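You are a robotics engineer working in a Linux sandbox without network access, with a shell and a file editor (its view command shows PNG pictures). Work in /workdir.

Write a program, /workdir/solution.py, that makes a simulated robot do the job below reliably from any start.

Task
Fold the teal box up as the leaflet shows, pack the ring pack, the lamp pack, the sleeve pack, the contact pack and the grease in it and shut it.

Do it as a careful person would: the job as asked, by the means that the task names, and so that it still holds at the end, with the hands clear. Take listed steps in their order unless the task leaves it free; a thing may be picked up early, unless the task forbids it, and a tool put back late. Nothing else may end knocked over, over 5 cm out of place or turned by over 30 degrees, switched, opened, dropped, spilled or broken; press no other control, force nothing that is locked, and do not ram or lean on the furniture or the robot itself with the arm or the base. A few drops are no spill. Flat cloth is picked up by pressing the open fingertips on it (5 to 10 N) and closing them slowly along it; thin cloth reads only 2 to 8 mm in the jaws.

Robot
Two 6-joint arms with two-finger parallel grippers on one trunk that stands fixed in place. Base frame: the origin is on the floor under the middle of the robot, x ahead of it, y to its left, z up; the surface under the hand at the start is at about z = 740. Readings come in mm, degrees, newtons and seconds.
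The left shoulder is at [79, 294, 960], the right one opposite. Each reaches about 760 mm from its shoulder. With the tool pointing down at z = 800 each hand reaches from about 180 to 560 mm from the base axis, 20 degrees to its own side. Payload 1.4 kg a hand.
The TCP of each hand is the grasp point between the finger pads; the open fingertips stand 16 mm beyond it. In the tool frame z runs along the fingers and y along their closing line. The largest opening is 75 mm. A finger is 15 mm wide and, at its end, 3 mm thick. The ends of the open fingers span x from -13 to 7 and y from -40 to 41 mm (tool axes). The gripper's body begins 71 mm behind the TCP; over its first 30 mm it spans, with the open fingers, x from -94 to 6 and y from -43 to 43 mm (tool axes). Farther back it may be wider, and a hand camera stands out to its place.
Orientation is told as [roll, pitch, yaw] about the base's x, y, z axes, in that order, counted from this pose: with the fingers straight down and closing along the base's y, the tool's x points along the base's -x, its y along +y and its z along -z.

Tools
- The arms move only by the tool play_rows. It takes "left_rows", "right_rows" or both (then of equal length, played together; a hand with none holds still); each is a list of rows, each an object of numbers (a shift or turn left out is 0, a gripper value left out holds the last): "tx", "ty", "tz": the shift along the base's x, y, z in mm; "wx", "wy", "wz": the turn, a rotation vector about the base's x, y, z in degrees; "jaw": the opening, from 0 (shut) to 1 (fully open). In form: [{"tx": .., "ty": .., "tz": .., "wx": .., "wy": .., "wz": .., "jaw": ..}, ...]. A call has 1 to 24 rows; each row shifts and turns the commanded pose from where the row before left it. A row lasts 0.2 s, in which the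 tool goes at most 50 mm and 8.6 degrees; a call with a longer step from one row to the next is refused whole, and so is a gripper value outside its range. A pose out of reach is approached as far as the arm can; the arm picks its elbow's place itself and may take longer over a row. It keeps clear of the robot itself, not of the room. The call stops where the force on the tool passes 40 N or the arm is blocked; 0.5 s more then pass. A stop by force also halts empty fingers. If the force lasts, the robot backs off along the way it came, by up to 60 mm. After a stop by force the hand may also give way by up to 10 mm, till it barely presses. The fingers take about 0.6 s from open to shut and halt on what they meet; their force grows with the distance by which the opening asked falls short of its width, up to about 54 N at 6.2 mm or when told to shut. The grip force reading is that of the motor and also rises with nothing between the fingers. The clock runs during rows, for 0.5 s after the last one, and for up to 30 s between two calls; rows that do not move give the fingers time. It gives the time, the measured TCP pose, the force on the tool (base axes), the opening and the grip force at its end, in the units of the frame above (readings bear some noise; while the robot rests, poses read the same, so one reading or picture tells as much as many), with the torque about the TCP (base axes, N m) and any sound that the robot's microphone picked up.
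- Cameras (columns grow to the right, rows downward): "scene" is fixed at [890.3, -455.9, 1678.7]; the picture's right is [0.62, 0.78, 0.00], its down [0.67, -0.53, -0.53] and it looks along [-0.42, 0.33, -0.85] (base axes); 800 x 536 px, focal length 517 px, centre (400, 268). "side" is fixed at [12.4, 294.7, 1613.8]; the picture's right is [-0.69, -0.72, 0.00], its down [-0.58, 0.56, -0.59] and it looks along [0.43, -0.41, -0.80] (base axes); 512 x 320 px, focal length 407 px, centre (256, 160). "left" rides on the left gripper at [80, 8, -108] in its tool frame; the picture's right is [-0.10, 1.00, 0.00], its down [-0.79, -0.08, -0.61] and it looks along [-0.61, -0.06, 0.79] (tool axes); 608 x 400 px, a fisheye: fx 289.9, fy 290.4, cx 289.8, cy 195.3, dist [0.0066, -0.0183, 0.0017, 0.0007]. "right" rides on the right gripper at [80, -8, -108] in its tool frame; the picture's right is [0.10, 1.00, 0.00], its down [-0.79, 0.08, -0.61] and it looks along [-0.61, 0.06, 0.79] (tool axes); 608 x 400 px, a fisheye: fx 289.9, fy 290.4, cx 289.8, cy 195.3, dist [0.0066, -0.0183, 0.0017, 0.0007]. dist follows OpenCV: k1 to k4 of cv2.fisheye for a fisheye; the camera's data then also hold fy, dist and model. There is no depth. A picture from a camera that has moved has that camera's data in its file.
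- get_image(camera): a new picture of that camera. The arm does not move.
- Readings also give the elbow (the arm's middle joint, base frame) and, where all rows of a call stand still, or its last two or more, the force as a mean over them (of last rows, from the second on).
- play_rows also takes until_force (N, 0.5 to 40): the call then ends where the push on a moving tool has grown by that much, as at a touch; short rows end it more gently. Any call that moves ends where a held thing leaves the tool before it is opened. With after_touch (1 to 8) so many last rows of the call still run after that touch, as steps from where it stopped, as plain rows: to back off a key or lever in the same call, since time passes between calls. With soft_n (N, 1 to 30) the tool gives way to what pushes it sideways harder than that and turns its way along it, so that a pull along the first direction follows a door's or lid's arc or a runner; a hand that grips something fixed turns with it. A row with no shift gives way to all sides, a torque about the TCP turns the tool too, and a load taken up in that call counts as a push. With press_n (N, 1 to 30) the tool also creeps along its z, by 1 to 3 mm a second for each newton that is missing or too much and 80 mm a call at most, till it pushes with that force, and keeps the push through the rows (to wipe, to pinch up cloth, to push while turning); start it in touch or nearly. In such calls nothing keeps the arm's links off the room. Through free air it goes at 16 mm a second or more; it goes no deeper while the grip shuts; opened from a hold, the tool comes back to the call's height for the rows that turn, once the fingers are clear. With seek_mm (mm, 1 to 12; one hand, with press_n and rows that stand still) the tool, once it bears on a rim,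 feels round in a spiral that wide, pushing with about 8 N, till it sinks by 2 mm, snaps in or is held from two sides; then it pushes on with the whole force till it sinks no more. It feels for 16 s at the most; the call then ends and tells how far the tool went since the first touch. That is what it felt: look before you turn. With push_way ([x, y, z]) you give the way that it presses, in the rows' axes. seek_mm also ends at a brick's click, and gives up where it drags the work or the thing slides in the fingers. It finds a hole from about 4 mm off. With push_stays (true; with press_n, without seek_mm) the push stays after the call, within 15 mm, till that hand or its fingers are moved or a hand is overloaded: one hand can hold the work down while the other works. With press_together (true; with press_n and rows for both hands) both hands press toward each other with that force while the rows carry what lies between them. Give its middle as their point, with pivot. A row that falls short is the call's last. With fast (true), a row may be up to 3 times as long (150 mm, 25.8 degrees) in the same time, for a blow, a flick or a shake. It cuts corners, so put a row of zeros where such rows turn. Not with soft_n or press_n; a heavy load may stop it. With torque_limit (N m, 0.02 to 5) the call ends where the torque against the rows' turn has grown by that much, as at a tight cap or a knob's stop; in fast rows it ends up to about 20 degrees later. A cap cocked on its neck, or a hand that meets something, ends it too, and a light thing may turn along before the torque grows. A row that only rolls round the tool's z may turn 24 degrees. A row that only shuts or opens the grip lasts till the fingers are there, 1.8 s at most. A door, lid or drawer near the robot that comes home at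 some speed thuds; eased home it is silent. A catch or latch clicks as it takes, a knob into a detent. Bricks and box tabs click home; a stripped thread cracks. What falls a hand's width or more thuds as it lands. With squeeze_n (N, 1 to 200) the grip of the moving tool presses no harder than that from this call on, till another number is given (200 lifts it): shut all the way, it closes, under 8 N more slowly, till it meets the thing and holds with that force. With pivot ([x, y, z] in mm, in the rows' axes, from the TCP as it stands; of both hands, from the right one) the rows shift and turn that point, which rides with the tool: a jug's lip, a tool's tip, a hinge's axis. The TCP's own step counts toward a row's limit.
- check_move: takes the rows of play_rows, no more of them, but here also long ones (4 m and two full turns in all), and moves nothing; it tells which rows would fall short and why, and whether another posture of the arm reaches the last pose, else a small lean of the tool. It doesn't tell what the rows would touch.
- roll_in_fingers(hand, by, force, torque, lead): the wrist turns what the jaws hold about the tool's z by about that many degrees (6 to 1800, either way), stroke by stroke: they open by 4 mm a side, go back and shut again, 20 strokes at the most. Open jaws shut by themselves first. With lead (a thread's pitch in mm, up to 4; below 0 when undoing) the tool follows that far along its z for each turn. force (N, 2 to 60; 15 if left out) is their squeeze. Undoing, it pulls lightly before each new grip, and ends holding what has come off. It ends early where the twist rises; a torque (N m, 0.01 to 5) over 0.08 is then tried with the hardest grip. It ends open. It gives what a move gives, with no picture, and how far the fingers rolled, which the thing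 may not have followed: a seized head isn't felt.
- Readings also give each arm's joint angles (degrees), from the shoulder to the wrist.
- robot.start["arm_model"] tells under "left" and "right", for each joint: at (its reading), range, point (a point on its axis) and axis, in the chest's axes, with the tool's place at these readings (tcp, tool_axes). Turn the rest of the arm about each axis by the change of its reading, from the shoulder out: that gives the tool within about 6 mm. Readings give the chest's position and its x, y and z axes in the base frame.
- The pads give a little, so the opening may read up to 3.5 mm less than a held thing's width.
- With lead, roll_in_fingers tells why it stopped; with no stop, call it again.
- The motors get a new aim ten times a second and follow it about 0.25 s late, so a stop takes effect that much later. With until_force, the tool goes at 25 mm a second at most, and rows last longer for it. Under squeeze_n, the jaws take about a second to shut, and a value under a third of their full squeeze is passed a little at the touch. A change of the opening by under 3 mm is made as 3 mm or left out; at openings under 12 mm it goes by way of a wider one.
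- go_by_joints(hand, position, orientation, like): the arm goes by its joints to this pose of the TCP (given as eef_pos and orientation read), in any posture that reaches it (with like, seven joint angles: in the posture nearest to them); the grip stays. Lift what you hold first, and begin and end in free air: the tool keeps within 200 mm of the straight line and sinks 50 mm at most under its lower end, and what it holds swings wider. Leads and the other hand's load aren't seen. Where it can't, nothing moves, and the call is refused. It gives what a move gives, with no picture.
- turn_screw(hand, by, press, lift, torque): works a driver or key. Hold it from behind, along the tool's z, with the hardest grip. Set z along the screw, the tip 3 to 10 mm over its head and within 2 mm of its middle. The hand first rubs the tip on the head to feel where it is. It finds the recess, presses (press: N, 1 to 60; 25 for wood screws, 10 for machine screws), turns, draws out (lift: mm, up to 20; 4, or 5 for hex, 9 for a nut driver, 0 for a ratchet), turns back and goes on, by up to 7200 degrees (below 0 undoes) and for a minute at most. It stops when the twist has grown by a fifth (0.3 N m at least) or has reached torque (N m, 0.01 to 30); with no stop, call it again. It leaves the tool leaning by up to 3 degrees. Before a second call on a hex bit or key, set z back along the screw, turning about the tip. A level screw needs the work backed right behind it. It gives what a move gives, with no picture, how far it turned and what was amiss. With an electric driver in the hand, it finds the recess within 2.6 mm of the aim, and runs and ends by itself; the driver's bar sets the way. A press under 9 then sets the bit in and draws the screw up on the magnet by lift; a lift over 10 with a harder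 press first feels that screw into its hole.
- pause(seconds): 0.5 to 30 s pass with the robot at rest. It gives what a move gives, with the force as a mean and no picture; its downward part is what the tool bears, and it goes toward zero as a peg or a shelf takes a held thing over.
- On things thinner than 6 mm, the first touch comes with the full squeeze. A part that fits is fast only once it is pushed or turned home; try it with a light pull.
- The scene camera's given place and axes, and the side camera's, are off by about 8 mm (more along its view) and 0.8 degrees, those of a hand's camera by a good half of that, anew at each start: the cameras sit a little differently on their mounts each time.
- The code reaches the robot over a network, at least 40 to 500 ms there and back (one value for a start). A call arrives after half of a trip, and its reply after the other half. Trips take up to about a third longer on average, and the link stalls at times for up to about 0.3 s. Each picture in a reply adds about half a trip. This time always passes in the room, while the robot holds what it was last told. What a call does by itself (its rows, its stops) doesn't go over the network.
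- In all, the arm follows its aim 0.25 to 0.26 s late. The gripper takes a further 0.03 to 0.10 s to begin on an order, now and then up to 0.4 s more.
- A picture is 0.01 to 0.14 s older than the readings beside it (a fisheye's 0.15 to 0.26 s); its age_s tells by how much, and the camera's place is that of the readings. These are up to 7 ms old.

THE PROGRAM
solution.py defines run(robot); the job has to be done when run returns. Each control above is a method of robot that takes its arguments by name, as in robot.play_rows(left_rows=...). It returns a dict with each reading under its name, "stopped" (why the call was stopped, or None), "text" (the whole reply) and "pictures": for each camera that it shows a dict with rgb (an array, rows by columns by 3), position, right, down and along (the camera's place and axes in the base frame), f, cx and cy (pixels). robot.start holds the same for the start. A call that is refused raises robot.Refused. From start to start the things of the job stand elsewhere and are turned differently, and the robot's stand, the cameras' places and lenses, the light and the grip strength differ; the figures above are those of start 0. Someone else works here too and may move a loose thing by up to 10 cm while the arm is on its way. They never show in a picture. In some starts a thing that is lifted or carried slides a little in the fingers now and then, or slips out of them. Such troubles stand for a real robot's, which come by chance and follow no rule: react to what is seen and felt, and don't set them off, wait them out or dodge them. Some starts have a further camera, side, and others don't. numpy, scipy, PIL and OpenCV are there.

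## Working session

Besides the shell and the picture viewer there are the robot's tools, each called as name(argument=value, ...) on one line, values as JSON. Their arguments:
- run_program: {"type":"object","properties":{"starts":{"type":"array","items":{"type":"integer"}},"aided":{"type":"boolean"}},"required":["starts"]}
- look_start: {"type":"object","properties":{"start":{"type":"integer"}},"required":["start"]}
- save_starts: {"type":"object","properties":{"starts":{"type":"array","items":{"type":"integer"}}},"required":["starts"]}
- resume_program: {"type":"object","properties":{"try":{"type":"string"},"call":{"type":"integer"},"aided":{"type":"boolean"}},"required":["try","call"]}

Start 0 reads:
time: 0.0
left_eef_pos: [339.8, 207.3, 980.2]
left_orientation: [0.0, -0.8, 0.1]
left_ft_force: [-0.4, 0.5, 0.4]
left_ft_torque: [0.01, -0.02, 0.01]
left_opening: 75.1
left_finger_force: 0.1
left_joint angles: [16.1, 13.4, 0.0, 89.4, 76.5, 90.3, 16.2]
left_elbow: [137.8, 276.9, 1217.1]
right_eef_pos: [316.7, -108.9, 951.4]
right_orientation: [-0.2, -0.4, 0.1]
right_ft_force: [-0.3, -0.1, 0.8]
right_ft_torque: [0.02, 0.01, -0.01]
right_opening: 75.1
right_finger_force: 0.1
right_joint angles: [32.6, 18.5, 0.0, 89.5, 71.8, 90.3, 32.5]
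right_elbow: [147.0, -244.0, 1209.8]
chest position: [0.1, 0.0, 959.9]
chest axes: [[1.0, -0.0002, 0.0], [0.0002, 1.0, 0.0], [0.0, 0.0, 1.0]]
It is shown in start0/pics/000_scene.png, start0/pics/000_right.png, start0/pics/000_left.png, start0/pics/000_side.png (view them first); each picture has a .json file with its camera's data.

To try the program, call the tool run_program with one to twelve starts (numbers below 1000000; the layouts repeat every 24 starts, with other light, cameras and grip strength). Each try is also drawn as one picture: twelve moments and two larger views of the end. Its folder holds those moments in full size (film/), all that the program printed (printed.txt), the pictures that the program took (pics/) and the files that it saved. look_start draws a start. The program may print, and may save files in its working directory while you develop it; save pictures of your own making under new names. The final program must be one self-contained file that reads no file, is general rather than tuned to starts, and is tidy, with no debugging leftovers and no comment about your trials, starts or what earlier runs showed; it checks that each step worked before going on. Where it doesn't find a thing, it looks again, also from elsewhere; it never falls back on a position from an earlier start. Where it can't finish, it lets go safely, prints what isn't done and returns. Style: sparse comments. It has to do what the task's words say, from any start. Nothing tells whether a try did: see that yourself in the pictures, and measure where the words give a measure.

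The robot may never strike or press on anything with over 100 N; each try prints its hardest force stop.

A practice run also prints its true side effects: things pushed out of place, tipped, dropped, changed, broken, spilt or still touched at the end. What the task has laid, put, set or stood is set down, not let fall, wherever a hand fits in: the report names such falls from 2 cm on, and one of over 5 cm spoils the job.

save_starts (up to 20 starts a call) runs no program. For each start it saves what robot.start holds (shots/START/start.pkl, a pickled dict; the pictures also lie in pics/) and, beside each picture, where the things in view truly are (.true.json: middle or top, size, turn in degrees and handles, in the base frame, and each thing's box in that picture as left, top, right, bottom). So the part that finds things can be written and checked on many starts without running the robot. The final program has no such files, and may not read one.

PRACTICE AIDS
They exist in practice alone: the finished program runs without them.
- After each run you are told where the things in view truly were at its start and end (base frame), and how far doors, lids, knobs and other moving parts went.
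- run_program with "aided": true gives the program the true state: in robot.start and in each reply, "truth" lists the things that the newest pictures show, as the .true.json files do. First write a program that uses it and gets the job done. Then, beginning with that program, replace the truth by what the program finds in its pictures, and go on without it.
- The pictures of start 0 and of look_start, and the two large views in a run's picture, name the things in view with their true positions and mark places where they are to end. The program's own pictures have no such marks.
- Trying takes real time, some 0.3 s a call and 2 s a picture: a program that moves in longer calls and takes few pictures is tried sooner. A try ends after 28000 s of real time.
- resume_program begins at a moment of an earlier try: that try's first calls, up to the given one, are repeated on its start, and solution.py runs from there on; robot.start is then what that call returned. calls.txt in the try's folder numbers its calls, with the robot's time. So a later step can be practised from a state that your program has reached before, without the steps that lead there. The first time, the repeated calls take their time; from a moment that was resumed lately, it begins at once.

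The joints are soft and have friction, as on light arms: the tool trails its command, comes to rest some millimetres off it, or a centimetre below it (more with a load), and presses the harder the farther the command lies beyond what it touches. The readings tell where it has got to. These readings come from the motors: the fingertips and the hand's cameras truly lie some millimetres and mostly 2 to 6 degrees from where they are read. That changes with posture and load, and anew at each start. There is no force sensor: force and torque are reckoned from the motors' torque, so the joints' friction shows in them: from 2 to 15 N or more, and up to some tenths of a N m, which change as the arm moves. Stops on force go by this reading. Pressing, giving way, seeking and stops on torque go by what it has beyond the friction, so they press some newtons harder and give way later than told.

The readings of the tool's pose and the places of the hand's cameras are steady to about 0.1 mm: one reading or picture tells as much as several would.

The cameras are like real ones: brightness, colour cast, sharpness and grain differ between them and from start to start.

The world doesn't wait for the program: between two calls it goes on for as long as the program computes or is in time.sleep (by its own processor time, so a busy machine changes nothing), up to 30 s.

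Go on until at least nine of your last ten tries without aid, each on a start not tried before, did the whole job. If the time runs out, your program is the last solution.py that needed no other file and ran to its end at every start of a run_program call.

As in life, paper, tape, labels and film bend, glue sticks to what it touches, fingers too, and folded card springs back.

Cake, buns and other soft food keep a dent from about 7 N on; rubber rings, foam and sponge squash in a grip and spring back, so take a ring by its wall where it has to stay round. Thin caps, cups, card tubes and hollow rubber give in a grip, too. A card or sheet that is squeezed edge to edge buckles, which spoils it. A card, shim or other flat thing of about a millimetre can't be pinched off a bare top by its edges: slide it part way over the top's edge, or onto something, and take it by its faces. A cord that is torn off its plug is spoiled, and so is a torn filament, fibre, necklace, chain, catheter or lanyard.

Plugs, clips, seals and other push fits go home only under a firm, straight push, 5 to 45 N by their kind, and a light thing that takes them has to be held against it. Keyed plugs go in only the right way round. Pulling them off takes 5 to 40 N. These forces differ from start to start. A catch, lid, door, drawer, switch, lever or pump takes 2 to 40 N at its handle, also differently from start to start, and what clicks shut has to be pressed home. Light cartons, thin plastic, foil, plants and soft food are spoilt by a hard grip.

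```bash
cd /workdir; ls -laR . | head -100; nproc; free -g; python3 -V
```

```text
.:
total 16
drwxr-xr-x  4 agent agent 4096 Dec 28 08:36 .
drwxr-xr-x 22 root  root  4096 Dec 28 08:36 ..
drwxr-xr-x  2 agent agent 4096 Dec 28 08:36 pics
drwxr-xr-x  3 agent agent 4096 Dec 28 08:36 start0

./pics:
total 8
drwxr-xr-x 2 agent agent 4096 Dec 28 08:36 .
drwxr-xr-x 4 agent agent 4096 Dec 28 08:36 ..

./start0:
total 12
drwxr-xr-x 3 agent agent 4096 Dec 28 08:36 .
drwxr-xr-x 4 agent agent 4096 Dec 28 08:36 ..
drwxr-xr-x 2 agent agent 4096 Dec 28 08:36 pics

./start0/pics:
total 1620
drwxr-xr-x 2 agent agent   4096 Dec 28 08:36 .
drwxr-xr-x 3 agent agent   4096 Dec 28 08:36 ..
-rw-r--r-- 1 agent agent    272 Jan  1  1970 000_left.json
-rw-r--r-- 1 agent agent 335453 Jan  1  1970 000_left.png
-rw-r--r-- 1 agent agent    272 Jan  1  1970 000_right.json
-rw-r--r-- 1 agent agent 387534 Jan  1  1970 000_right.png
-rw-r--r-- 1 agent agent    196 Jan  1  1970 000_scene.json
-rw-r--r-- 1 agent agent 658265 Jan  1  1970 000_scene.png
-rw-r--r-- 1 agent agent    194 Jan  1  1970 000_side.json
-rw-r--r-- 1 agent agent 246250 Jan  1  1970 000_side.png
2
               total        used        free      shared  buff/cache   available
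Mem:               3           0           3           0           0           3
Swap:              0           0           0
Python 3.13.15
```

View /workdir/start0/pics/000_scene.png

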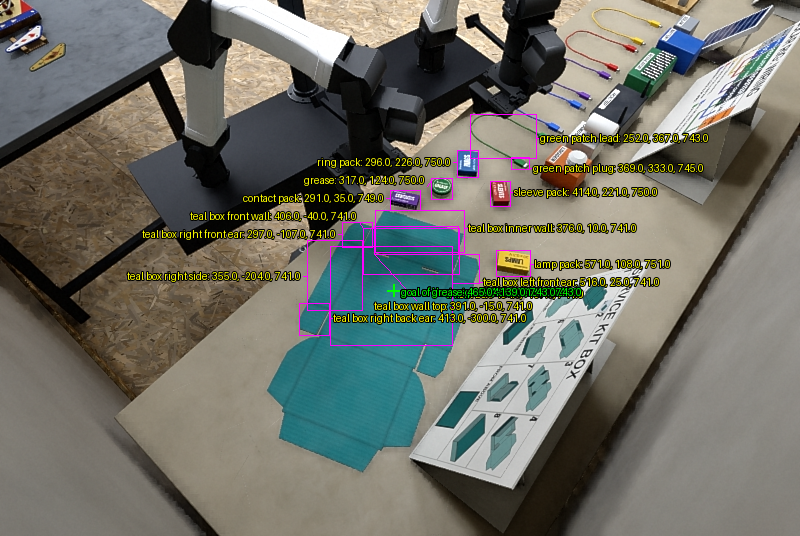

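View /workdir/start0/pics/000_right.png

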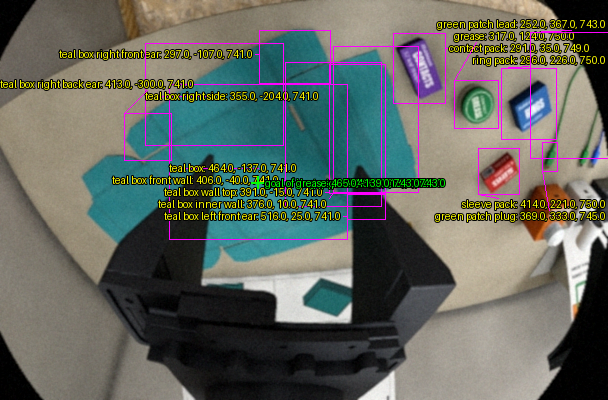

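View /workdir/start0/pics/000_left.png

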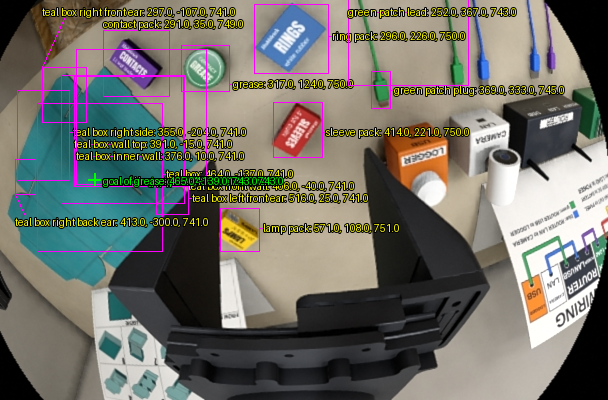

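View /workdir/start0/pics/000_side.png

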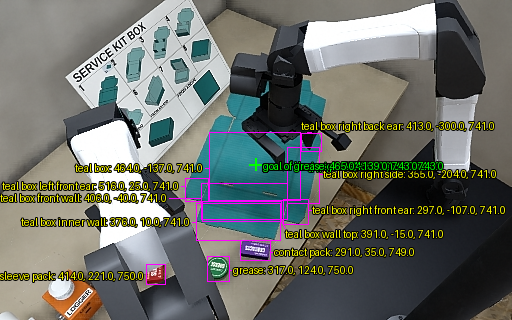

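save_starts(starts=[0,1,2,3,4,5,6,7,8,9,10,11])

```text
shots/0: start.pkl, pics/000_scene.true.json, pics/000_right.true.json, pics/000_left.true.json, pics/000_side.true.json
shots/1: start.pkl, pics/000_scene.true.json, pics/000_right.true.json, pics/000_left.true.json, pics/000_side.true.json
shots/2: start.pkl, pics/000_scene.true.json, pics/000_right.true.json, pics/000_left.true.json, pics/000_side.true.json
shots/3: start.pkl, pics/000_scene.true.json, pics/000_right.true.json, pics/000_left.true.json, pics/000_side.true.json
shots/4: start.pkl, pics/000_scene.true.json, pics/000_right.true.json, pics/000_left.true.json, pics/000_side.true.json
shots/5: start.pkl, pics/000_scene.true.json, pics/000_right.true.json, pics/000_left.true.json, pics/000_side.true.json
shots/6: start.pkl, pics/000_scene.true.json, pics/000_right.true.json, pics/000_left.true.json, pics/000_side.true.json
shots/7: start.pkl, pics/000_scene.true.json, pics/000_right.true.json, pics/000_left.true.json, pics/000_side.true.json
shots/8: start.pkl, pics/000_scene.true.json, pics/000_right.true.json, pics/000_left.true.json, pics/000_side.true.json
shots/9: start.pkl, pics/000_scene.true.json, pics/000_right.true.json, pics/000_left.true.json, pics/000_side.true.json
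shots/10: start.pkl, pics/000_scene.true.json, pics/000_right.true.json, pics/000_left.true.json, pics/000_side.true.json
shots/11: start.pkl, pics/000_scene.true.json, pics/000_right.true.json, pics/000_left.true.json, pics/000_side.true.json
```

```bash
cd /workdir; cat start0/pics/*.json; ls -R shots | head -40
```

```text
{"position": [258.8, 213.5, 1087.5], "right": [0.0953, 0.9954, 0.0019], "down": [0.7776, -0.0756, 0.6243], "along": [0.6216, -0.058, -0.7812], "f": 289.9, "cx": 289.8, "cy": 195.3, "fy": 290.4, "dist": [0.0066, -0.0183, 0.0017, 0.0007], "model": "fisheye", "age_s": 0.201}{"position": [235.8, -116.8, 1058.7], "right": [-0.0989, 0.9951, -0.0041], "down": [0.782, 0.0802, 0.618], "along": [0.6154, 0.0579, -0.7862], "f": 289.9, "cx": 289.8, "cy": 195.3, "fy": 290.4, "dist": [0.0066, -0.0183, 0.0017, 0.0007], "model": "fisheye", "age_s": 0.191}{"position": [890.3, -455.9, 1678.7], "right": [0.6198, 0.7847, 0.0], "down": [0.6653, -0.5255, -0.5304], "along": [-0.4162, 0.3287, -0.8478], "f": 516.6, "cx": 400.0, "cy": 268.0, "age_s": 0.113}{"position": [12.4, 294.7, 1613.8], "right": [-0.6937, -0.7203, 0.0], "down": [-0.5794, 0.558, -0.5941], "along": [0.4279, -0.4121, -0.8044], "f": 406.7, "cx": 256.0, "cy": 160.0, "age_s": 0.12}shots:
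0
1
10
11
2
3
4
5
6
7
8
9

shots/0:
pics
start.pkl

shots/0/pics:
000_left.json
000_left.png
000_left.true.json
000_right.json
000_right.png
000_right.true.json
000_scene.json
000_scene.png
000_scene.true.json
000_side.json
000_side.png
000_side.true.json

shots/1:
pics
start.pkl

shots/1/pics:
000_left.json
000_left.png
000_left.true.json
```

save_starts(starts=[12,13,14,15,16,17,18,19,20,21,22,23])

```text
shots/12: start.pkl, pics/000_scene.true.json, pics/000_right.true.json, pics/000_left.true.json, pics/000_side.true.json
shots/13: start.pkl, pics/000_scene.true.json, pics/000_right.true.json, pics/000_left.true.json, pics/000_side.true.json
shots/14: start.pkl, pics/000_scene.true.json, pics/000_right.true.json, pics/000_left.true.json, pics/000_side.true.json
shots/15: start.pkl, pics/000_scene.true.json, pics/000_right.true.json, pics/000_left.true.json, pics/000_side.true.json
shots/16: start.pkl, pics/000_scene.true.json, pics/000_right.true.json, pics/000_left.true.json, pics/000_side.true.json
shots/17: start.pkl, pics/000_scene.true.json, pics/000_right.true.json, pics/000_left.true.json, pics/000_side.true.json
shots/18: start.pkl, pics/000_scene.true.json, pics/000_right.true.json, pics/000_left.true.json, pics/000_side.true.json
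shots/19: start.pkl, pics/000_scene.true.json, pics/000_right.true.json, pics/000_left.true.json, pics/000_side.true.json
shots/20: start.pkl, pics/000_scene.true.json, pics/000_right.true.json, pics/000_left.true.json, pics/000_side.true.json
shots/21: start.pkl, pics/000_scene.true.json, pics/000_right.true.json, pics/000_left.true.json, pics/000_side.true.json
shots/22: start.pkl, pics/000_scene.true.json, pics/000_right.true.json, pics/000_left.true.json, pics/000_side.true.json
shots/23: start.pkl, pics/000_scene.true.json, pics/000_right.true.json, pics/000_left.true.json, pics/000_side.true.json
```

```bash
cd /workdir; cat shots/0/pics/000_scene.true.json; echo; python3 -c "
import pickle
s=pickle.load(open('shots/0/start.pkl','rb'))
for k,v in s.items():
    if k=='pictures':
        for c,p in v.items(): print(c,{a:(b if a!='rgb' else b.shape) for a,b in p.items()})
    else: print(k,':',v)
"
```

```text
{"time_s": 0.0, "things": [{"name": "teal box", "centre": [464.0, -137.0, 741.0], "size": [203.0, 173.0, 3.0], "yaw": -149.0, "tilt": 0, "foot_top_z": [740.0, 743.0], "box": [330, 246, 452, 345]}, {"name": "ring pack", "centre": [296.0, 226.0, 750.0], "size": [66.0, 48.0, 20.0], "yaw": 136.0, "tilt": 0, "foot_top_z": [740.0, 760.0], "box": [457, 150, 478, 177]}, {"name": "teal box inside", "top": [465.0, -139.0, 743.0], "size": [176.0, 136.0], "yaw": -149.0}, {"name": "lamp pack", "centre": [571.0, 108.0, 751.0], "size": [66.0, 40.0, 22.0], "yaw": -140.0, "tilt": 0, "foot_top_z": [740.0, 762.0], "box": [496, 250, 530, 276]}, {"name": "sleeve pack", "centre": [414.0, 221.0, 750.0], "size": [60.0, 36.0, 20.0], "yaw": -38.0, "tilt": 0, "foot_top_z": [740.0, 760.0], "box": [490, 181, 510, 206]}, {"name": "contact pack", "centre": [291.0, 35.0, 749.0], "size": [64.0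, 32.0, 18.0], "yaw": 37.0, "tilt": 0, "foot_top_z": [740.0, 758.0], "box": [390, 190, 420, 210]}, {"name": "grease", "centre": [317.0, 124.0, 750.0], "size": [49.0, 49.0, 21.0], "yaw": 35.0, "tilt": 0, "foot_top_z": [740.0, 761.0], "box": [431, 178, 452, 199]}, {"name": "teal box right front ear", "centre": [297.0, -107.0, 741.0], "handles": [[289.0, -85.0, 741.0]], "moves": "turns", "axis": [0.86, 0.52, 0.0], "pivot": [311.0, -133.0, 741.0], "now": -0.0, "shut_open": [90.0, 0.0], "box": [342, 222, 372, 247]}, {"name": "teal box right side", "centre": [355.0, -204.0, 741.0], "moves": "turns", "axis": [-0.52, 0.86, 0.0], "pivot": [378.0, -190.0, 741.0], "now": 0.0, "shut_open": [90.0, 0.0], "box": [307, 240, 362, 310]}, {"name": "teal box front wall", "centre": [406.0, -40.0, 741.0], "moves": "turns", "axis": [0.86, 0.52, 0.0], "pivot": [420.0, -63.0, 741.0], "now": -0.0, "shut_open": [90.0, 0.0], "box": [363, 228, 459, 274]}, {"name": "teal box wall top", "centre": [391.0, -15.0, 741.0], "moves": "turns", "axis": [0.86, 0.52, 0.0], "pivot": [393.0, -18.0, 741.0], "now": -0.0, "shut_open": [90.0, 0.0], "box": [374, 226, 458, 254]}, {"name": "teal box inner wall", "centre": [376.0, 10.0, 741.0], "handles": [[366.0, 26.0, 741.0]], "moves": "turns", "axis": [0.86, 0.52, 0.0], "pivot": [389.0, -12.0, 741.0], "now": -0.0, "shut_open": [90.0, 0.0], "box": [375, 210, 464, 252]}, {"name": "green patch plug", "centre": [369.0, 333.0, 745.0], "size": [17.0, 11.0, 47.0], "yaw": -78.0, "tilt": 90, "foot_top_z": [740.0, 751.0], "box": [511, 157, 529, 169]}, {"name": "green patch lead", "centre": [252.0, 367.0, 743.0], "corners": [[193.0, 389.0, 742.0], [204.0, 321.0, 742.0], [348.0, 329.0, 745.0], [325.0, 441.0, 745.0]], "top_z": 746.0, "box": [470, 114, 536, 158]}, {"name": "teal box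 right back ear", "centre": [413.0, -300.0, 741.0], "handles": [[428.0, -317.0, 741.0]], "moves": "turns", "axis": [-0.86, -0.52, 0.0], "pivot": [397.0, -275.0, 741.0], "now": 0.0, "shut_open": [90.0, 0.0], "box": [299, 303, 329, 335]}, {"name": "teal box left front ear", "centre": [516.0, 25.0, 741.0], "handles": [[495.0, 39.0, 741.0]], "moves": "turns", "axis": [0.86, 0.52, 0.0], "pivot": [532.0, 0.0, 741.0], "now": -0.0, "shut_open": [90.0, 0.0], "box": [452, 254, 479, 283]}]}
stopped : None
text : time: 0.0
left_eef_pos: [339.8, 207.3, 980.2]
left_orientation: [0.0, -0.8, 0.1]
left_ft_force: [-0.4, 0.5, 0.4]
left_ft_torque: [0.01, -0.02, 0.01]
left_opening: 75.1
left_finger_force: 0.1
left_joint angles: [16.1, 13.4, 0.0, 89.4, 76.5, 90.3, 16.2]
left_elbow: [137.8, 276.9, 1217.1]
right_eef_pos: [316.7, -108.9, 951.4]
right_orientation: [-0.2, -0.4, 0.1]
right_ft_force: [-0.3, -0.1, 0.8]
right_ft_torque: [0.02, 0.01, -0.01]
right_opening: 75.1
right_finger_force: 0.1
right_joint angles: [32.6, 18.5, 0.0, 89.5, 71.8, 90.3, 32.5]
right_elbow: [147.0, -244.0, 1209.8]
chest position: [0.1, 0.0, 959.9]
chest axes: [[1.0, -0.0002, 0.0], [0.0002, 1.0, 0.0], [0.0, 0.0, 1.0]]
time : 0.0
left_eef_pos : [339.8, 207.3, 980.2]
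left_orientation : [0.0, -0.8, 0.1]
left_ft_force : [-0.4, 0.5, 0.4]
left_ft_torque : [0.01, -0.02, 0.01]
left_opening : 75.1
left_finger_force : 0.1
left_joint angles : [16.1, 13.4, 0.0, 89.4, 76.5, 90.3, 16.2]
left_elbow : [137.8, 276.9, 1217.1]
right_eef_pos : [316.7, -108.9, 951.4]
right_orientation : [-0.2, -0.4, 0.1]
right_ft_force : [-0.3, -0.1, 0.8]
right_ft_torque : [0.02, 0.01, -0.01]
right_opening : 75.1
right_finger_force : 0.1
right_joint angles : [32.6, 18.5, 0.0, 89.5, 71.8, 90.3, 32.5]
right_elbow : [147.0, -244.0, 1209.8]
chest position : [0.1, 0.0, 959.9]
chest axes : [[1.0, -0.0002, 0.0], [0.0002, 1.0, 0.0], [0.0, 0.0, 1.0]]
scene {'position': array([ 890.3, -455.9, 1678.7]), 'right': array([0.6198, 0.7847, 0.    ]), 'down': array([ 0.6653, -0.5255, -0.5304]), 'along': array([-0.4162,  0.3287, -0.8478]), 'f': 516.6, 'cx': 400.0, 'cy': 268.0, 'age_s': 0.113, 'rgb': (536, 800, 3)}
right {'position': array([ 235.8, -116.8, 1058.7]), 'right': array([-0.0989,  0.9951, -0.0041]), 'down': array([0.782 , 0.0802, 0.618 ]), 'along': array([ 0.6154,  0.0579, -0.7862]), 'f': 289.9, 'cx': 289.8, 'cy': 195.3, 'fy': 290.4, 'dist': array([ 0.0066, -0.0183,  0.0017,  0.0007]), 'model': 'fisheye', 'age_s': 0.191, 'rgb': (400, 608, 3)}
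left {'position': array([ 258.8,  213.5, 1087.5]), 'right': array([0.0953, 0.9954, 0.0019]), 'down': array([ 0.7776, -0.0756,  0.6243]), 'along': array([ 0.6216, -0.058 , -0.7812]), 'f': 289.9, 'cx': 289.8, 'cy': 195.3, 'fy': 290.4, 'dist': array([ 0.0066, -0.0183,  0.0017,  0.0007]), 'model': 'fisheye', 'age_s': 0.201, 'rgb': (400, 608, 3)}
side {'position': array([  12.4,  294.7, 1613.8]), 'right': array([-0.6937, -0.7203,  0.    ]), 'down': array([-0.5794,  0.558 , -0.5941]), 'along': array([ 0.4279, -0.4121, -0.8044]), 'f': 406.7, 'cx': 256.0, 'cy': 160.0, 'age_s': 0.12, 'rgb': (320, 512, 3)}
arm_model : {'left': {'at': [16.08, 13.39, 0.0, 89.36, 76.47, 90.26, 16.2], 'range': [[-148.0, 173.0], [-88.0, 118.0], [0.0, 0.0], [2.0, 175.0], [-88.0, 88.0], [2.0, 178.0], [-118.0, 118.0]], 'point': [[60.0, 300.0, -40.9], [79.2, 294.4, 0.0], [79.2, 294.4, 0.0], [138.0, 277.5, 256.8], [380.3, 207.6, 261.3], [419.2, 196.4, 187.8], [381.8, 207.4, 152.0]], 'axis': [[0.0, 0.0, -1.0], [0.277, 0.9609, 0.0], [0.0, 0.0, 0.0], [0.277, 0.9609, 0.0], [0.277, 0.9609, 0.0], [0.9608, -0.277, 0.0136], [-0.0143, -0.0006, 0.9999]], 'slides': [False, False, False, False, False, False, False], 'tcp': [339.7, 207.4, 20.4], 'tool_axes': [[-0.9999, -0.0022, -0.0143], [-0.0022, 1.0, 0.0006], [0.0143, 0.0006, -0.9999]]}, 'right': {'at': [32.6, 18.46, 0.0, 89.47, 71.83, 90.34, 32.5], 'range': [[-148.0, 173.0], [-88.0, 118.0], [0.0, 0.0], [2.0, 175.0], [-88.0, 88.0], [2.0, 178.0], [-118.0, 118.0]], 'point': [[60.0, -300.0, -40.9], [76.8, -289.2, 0.0], [76.8, -289.2, 0.0], [147.3, -244.2, 250.4], [359.2, -108.6, 232.0], [392.7, -87.2, 158.2], [359.7, -108.6, 122.7]], 'axis': [[0.0, 0.0, 1.0], [-0.5388, 0.8424, 0.0], [0.0, 0.0, 0.0], [-0.5388, 0.8424, 0.0], [-0.5388, 0.8424, 0.0], [-0.8424, -0.5388, -0.0041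], [0.0067, -0.0028, -1.0]], 'slides': [False, False, False, False, False, False, False], 'tcp': [316.6, -109.0, -8.5], 'tool_axes': [[-1.0, -0.0018, -0.0067], [-0.0018, 1.0, -0.0028], [0.0067, -0.0028, -1.0]]}}
```

View /workdir/shots/0/pics/000_scene.png

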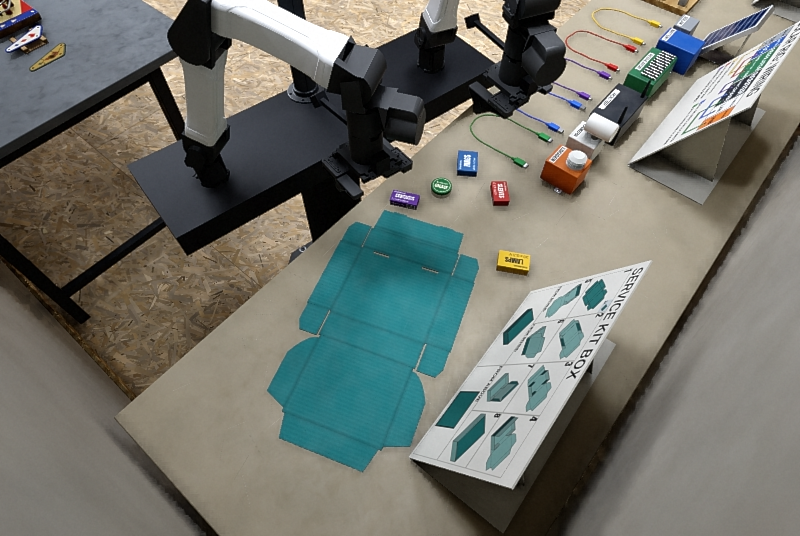

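```bash
cd /workdir; mkdir -p view; python3 -c "
from PIL import Image, ImageDraw
import os,json
for part in range(2):
    M=Image.new('RGB',(4*500,3*335))
    for k in range(12):
        i=part*12+k
        im=Image.open(f'shots/{i}/pics/000_scene.png').convert('RGB'); sz=im.size
        im=im.resize((500,335))
        ImageDraw.Draw(im).text((5,5),str(i)+' '+str(sz),fill='red')
        M.paste(im,((k%4)*500,(k//4)*335))
    M.save(f'view/m{part}.png')
for i in range(24):
    T={}
    for f in os.listdir(f'shots/{i}/pics'):
        if f.endswith('true.json'):
            for t in json.load(open(f'shots/{i}/pics/'+f))['things']: T[t['name']]=t
    b=T.get('teal box')
    print(i,b['centre'],b['size'],b['yaw'], [(n.split()[0],T[n]['centre'][:2],T[n]['size'],T[n]['yaw']) for n in T if 'pack' in n or n=='grease'])
"
```

```text
0 [464.0, -137.0, 741.0] [203.0, 173.0, 3.0] -149.0 [('ring', [296.0, 226.0], [66.0, 48.0, 20.0], 136.0), ('lamp', [571.0, 108.0], [66.0, 40.0, 22.0], -140.0), ('sleeve', [414.0, 221.0], [60.0, 36.0, 20.0], -38.0), ('contact', [291.0, 35.0], [64.0, 32.0, 18.0], 37.0), ('grease', [317.0, 124.0], [49.0, 49.0, 21.0], 35.0)]
1 [492.0, -326.0, 741.0] [203.0, 173.0, 3.0] -158.0 [('ring', [490.0, 82.0], [66.0, 48.0, 20.0], -93.0), ('lamp', [319.0, -60.0], [66.0, 40.0, 22.0], 20.0), ('sleeve', [294.0, -198.0], [60.0, 36.0, 20.0], 125.0), ('contact', [575.0, -65.0], [64.0, 32.0, 18.0], 103.0), ('grease', [383.0, 18.0], [49.0, 49.0, 21.0], 76.0)]
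2 [539.0, -172.0, 741.0] [203.0, 173.0, 3.0] 171.0 [('ring', [562.0, 236.0], [66.0, 48.0, 20.0], 49.0), ('lamp', [428.0, 112.0], [66.0, 40.0, 22.0], -44.0), ('sleeve', [427.0, 240.0], [60.0, 36.0, 20.0], -106.0), ('contact', [286.0, 232.0], [64.0, 32.0, 18.0], 74.0), ('grease', [324.0, 144.0], [49.0, 49.0, 21.0], -110.0)]
3 [510.0, -198.0, 741.0] [203.0, 173.0, 3.0] 171.0 [('ring', [358.0, 11.0], [66.0, 48.0, 20.0], 146.0), ('lamp', [629.0, 75.0], [66.0, 40.0, 22.0], 150.0), ('sleeve', [364.0, 187.0], [60.0, 36.0, 20.0], 18.0), ('contact', [528.0, 150.0], [64.0, 32.0, 18.0], 20.0), ('grease', [388.0, 98.0], [49.0, 49.0, 21.0], -79.0)]
4 [544.0, -224.0, 741.0] [203.0, 173.0, 3.0] 170.0 [('ring', [470.0, 199.0], [66.0, 48.0, 20.0], -7.0), ('lamp', [321.0, 186.0], [66.0, 40.0, 22.0], -155.0), ('sleeve', [352.0, 17.0], [60.0, 36.0, 20.0], -120.0), ('contact', [481.0, 57.0], [64.0, 32.0, 18.0], 138.0), ('grease', [588.0, 247.0], [49.0, 49.0, 21.0], 46.0)]
5 [546.0, -212.0, 741.0] [203.0, 173.0, 3.0] 166.0 [('ring', [459.0, 217.0], [66.0, 48.0, 20.0], -58.0), ('lamp', [565.0, 241.0], [66.0, 40.0, 22.0], -107.0), ('sleeve', [346.0, 141.0], [60.0, 36.0, 20.0], -54.0), ('contact', [511.0, 88.0], [64.0, 32.0, 18.0], 32.0), ('grease', [326.0, 63.0], [49.0, 49.0, 21.0], 128.0)]
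6 [528.0, -286.0, 741.0] [203.0, 173.0, 3.0] 162.0 [('ring', [369.0, -65.0], [66.0, 48.0, 20.0], 51.0), ('lamp', [593.0, -9.0], [66.0, 40.0, 22.0], -178.0), ('sleeve', [512.0, 82.0], [60.0, 36.0, 20.0], -125.0), ('contact', [311.0, 108.0], [64.0, 32.0, 18.0], 90.0), ('grease', [466.0, -10.0], [49.0, 49.0, 21.0], 24.0)]
7 [504.0, -145.0, 741.0] [203.0, 173.0, 3.0] 171.0 [('ring', [630.0, 179.0], [66.0, 48.0, 20.0], 137.0), ('lamp', [548.0, 314.0], [66.0, 40.0, 22.0], -74.0), ('sleeve', [408.0, 271.0], [60.0, 36.0, 20.0], -46.0), ('contact', [353.0, 197.0], [64.0, 32.0, 18.0], -17.0), ('grease', [313.0, 89.0], [49.0, 49.0, 21.0], -116.0)]
8 [505.0, 21.0, 741.0] [203.0, 173.0, 3.0] 161.0 [('ring', [612.0, 309.0], [66.0, 48.0, 20.0], -54.0), ('lamp', [536.0, 373.0], [66.0, 40.0, 22.0], -38.0), ('sleeve', [393.0, 244.0], [60.0, 36.0, 20.0], -137.0), ('contact', [462.0, 310.0], [64.0, 32.0, 18.0], 155.0), ('grease', [301.0, 219.0], [49.0, 49.0, 21.0], -89.0)]
9 [460.0, -162.0, 741.0] [203.0, 173.0, 3.0] 168.0 [('ring', [521.0, 155.0], [66.0, 48.0, 20.0], 33.0), ('lamp', [466.0, 255.0], [66.0, 40.0, 22.0], -99.0), ('sleeve', [315.0, 63.0], [60.0, 36.0, 20.0], -1.0), ('contact', [351.0, 165.0], [64.0, 32.0, 18.0], -94.0), ('grease', [385.0, 310.0], [49.0, 49.0, 21.0], 112.0)]
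10 [486.0, -191.0, 741.0] [203.0, 173.0, 3.0] -171.0 [('ring', [522.0, 178.0], [66.0, 48.0, 20.0], -64.0), ('lamp', [417.0, 151.0], [66.0, 40.0, 22.0], 20.0), ('sleeve', [271.0, -4.0], [60.0, 36.0, 20.0], 23.0), ('contact', [343.0, 77.0], [64.0, 32.0, 18.0], -116.0), ('grease', [240.0, 95.0], [49.0, 49.0, 21.0], -71.0)]
11 [504.0, -308.0, 741.0] [203.0, 173.0, 3.0] -163.0 [('ring', [553.0, -11.0], [66.0, 48.0, 20.0], -147.0), ('lamp', [378.0, -38.0], [66.0, 40.0, 22.0], 123.0), ('sleeve', [326.0, -107.0], [60.0, 36.0, 20.0], 137.0), ('contact', [335.0, 88.0], [64.0, 32.0, 18.0], 24.0), ('grease', [475.0, 40.0], [49.0, 49.0, 21.0], 5.0)]
12 [509.0, -169.0, 741.0] [203.0, 173.0, 3.0] -177.0 [('ring', [564.0, 109.0], [66.0, 48.0, 20.0], -139.0), ('lamp', [689.0, 244.0], [66.0, 40.0, 22.0], 37.0), ('sleeve', [465.0, 229.0], [60.0, 36.0, 20.0], 2.0), ('contact', [306.0, 65.0], [64.0, 32.0, 18.0], 174.0), ('grease', [407.0, 95.0], [49.0, 49.0, 21.0], -74.0)]
13 [486.0, -186.0, 741.0] [203.0, 173.0, 3.0] 170.0 [('ring', [543.0, 123.0], [66.0, 48.0, 20.0], -108.0), ('lamp', [618.0, 331.0], [66.0, 40.0, 22.0], -155.0), ('sleeve', [419.0, 131.0], [60.0, 36.0, 20.0], -66.0), ('contact', [547.0, 244.0], [64.0, 32.0, 18.0], -49.0), ('grease', [426.0, 280.0], [49.0, 49.0, 21.0], -129.0)]
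14 [517.0, -199.0, 741.0] [203.0, 173.0, 3.0] 176.0 [('ring', [683.0, 53.0], [66.0, 48.0, 20.0], 177.0), ('lamp', [401.0, -9.0], [66.0, 40.0, 22.0], 179.0), ('sleeve', [557.0, 163.0], [60.0, 36.0, 20.0], 120.0), ('contact', [461.0, 76.0], [64.0, 32.0, 18.0], 48.0), ('grease', [344.0, 97.0], [49.0, 49.0, 21.0], 171.0)]
15 [499.0, -259.0, 741.0] [203.0, 173.0, 3.0] -180.0 [('ring', [597.0, -6.0], [66.0, 48.0, 20.0], 24.0), ('lamp', [647.0, 90.0], [66.0, 40.0, 22.0], 167.0), ('sleeve', [483.0, 88.0], [60.0, 36.0, 20.0], 42.0), ('contact', [269.0, 0.0], [64.0, 32.0, 18.0], 45.0), ('grease', [314.0, 134.0], [49.0, 49.0, 21.0], 101.0)]
16 [479.0, -214.0, 741.0] [203.0, 173.0, 3.0] 169.0 [('ring', [473.0, 182.0], [66.0, 48.0, 20.0], -50.0), ('lamp', [343.0, 200.0], [66.0, 40.0, 22.0], -26.0), ('sleeve', [560.0, 153.0], [60.0, 36.0, 20.0], 24.0), ('contact', [283.0, -18.0], [64.0, 32.0, 18.0], 116.0), ('grease', [332.0, 84.0], [49.0, 49.0, 21.0], 159.0)]
17 [562.0, -289.0, 741.0] [203.0, 173.0, 3.0] 170.0 [('ring', [604.0, 41.0], [66.0, 48.0, 20.0], 50.0), ('lamp', [318.0, -111.0], [66.0, 40.0, 22.0], -146.0), ('sleeve', [528.0, 67.0], [60.0, 36.0, 20.0], -143.0), ('contact', [410.0, -40.0], [64.0, 32.0, 18.0], -86.0), ('grease', [426.0, 112.0], [49.0, 49.0, 21.0], 102.0)]
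18 [506.0, -183.0, 741.0] [203.0, 173.0, 3.0] -157.0 [('ring', [388.0, 179.0], [66.0, 48.0, 20.0], -68.0), ('lamp', [520.0, 99.0], [66.0, 40.0, 22.0], -173.0), ('sleeve', [394.0, 67.0], [60.0, 36.0, 20.0], 46.0), ('contact', [625.0, 222.0], [64.0, 32.0, 18.0], 28.0), ('grease', [278.0, 76.0], [49.0, 49.0, 21.0], 1.0)]
19 [499.0, -243.0, 741.0] [203.0, 173.0, 3.0] -171.0 [('ring', [547.0, 10.0], [66.0, 48.0, 20.0], -5.0), ('lamp', [668.0, 81.0], [66.0, 40.0, 22.0], -96.0), ('sleeve', [580.0, 156.0], [60.0, 36.0, 20.0], -138.0), ('contact', [395.0, -5.0], [64.0, 32.0, 18.0], -141.0), ('grease', [442.0, 129.0], [49.0, 49.0, 21.0], -89.0)]
20 [555.0, -210.0, 741.0] [203.0, 173.0, 3.0] 158.0 [('ring', [700.0, 116.0], [66.0, 48.0, 20.0], 114.0), ('lamp', [499.0, 70.0], [66.0, 40.0, 22.0], -112.0), ('sleeve', [434.0, 150.0], [60.0, 36.0, 20.0], -106.0), ('contact', [321.0, 166.0], [64.0, 32.0, 18.0], -148.0), ('grease', [360.0, -12.0], [49.0, 49.0, 21.0], 25.0)]
21 [517.0, -223.0, 741.0] [203.0, 173.0, 3.0] 166.0 [('ring', [328.0, -60.0], [66.0, 48.0, 20.0], -41.0), ('lamp', [426.0, 131.0], [66.0, 40.0, 22.0], 132.0), ('sleeve', [291.0, 95.0], [60.0, 36.0, 20.0], -56.0), ('contact', [551.0, 87.0], [64.0, 32.0, 18.0], -39.0), ('grease', [355.0, 29.0], [49.0, 49.0, 21.0], -178.0)]
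22 [514.0, -161.0, 741.0] [203.0, 173.0, 3.0] 175.0 [('ring', [541.0, 224.0], [66.0, 48.0, 20.0], 53.0), ('lamp', [420.0, 229.0], [66.0, 40.0, 22.0], 116.0), ('sleeve', [346.0, 43.0], [60.0, 36.0, 20.0], 21.0), ('contact', [543.0, 108.0], [64.0, 32.0, 18.0], -44.0), ('grease', [313.0, 160.0], [49.0, 49.0, 21.0], 113.0)]
23 [524.0, -259.0, 741.0] [203.0, 173.0, 3.0] -159.0 [('ring', [572.0, 129.0], [66.0, 48.0, 20.0], -44.0), ('lamp', [429.0, 34.0], [66.0, 40.0, 22.0], -78.0), ('sleeve', [474.0, 209.0], [60.0, 36.0, 20.0], -60.0), ('contact', [358.0, 97.0], [64.0, 32.0, 18.0], -143.0), ('grease', [261.0, 178.0], [49.0, 49.0, 21.0], -34.0)]
```

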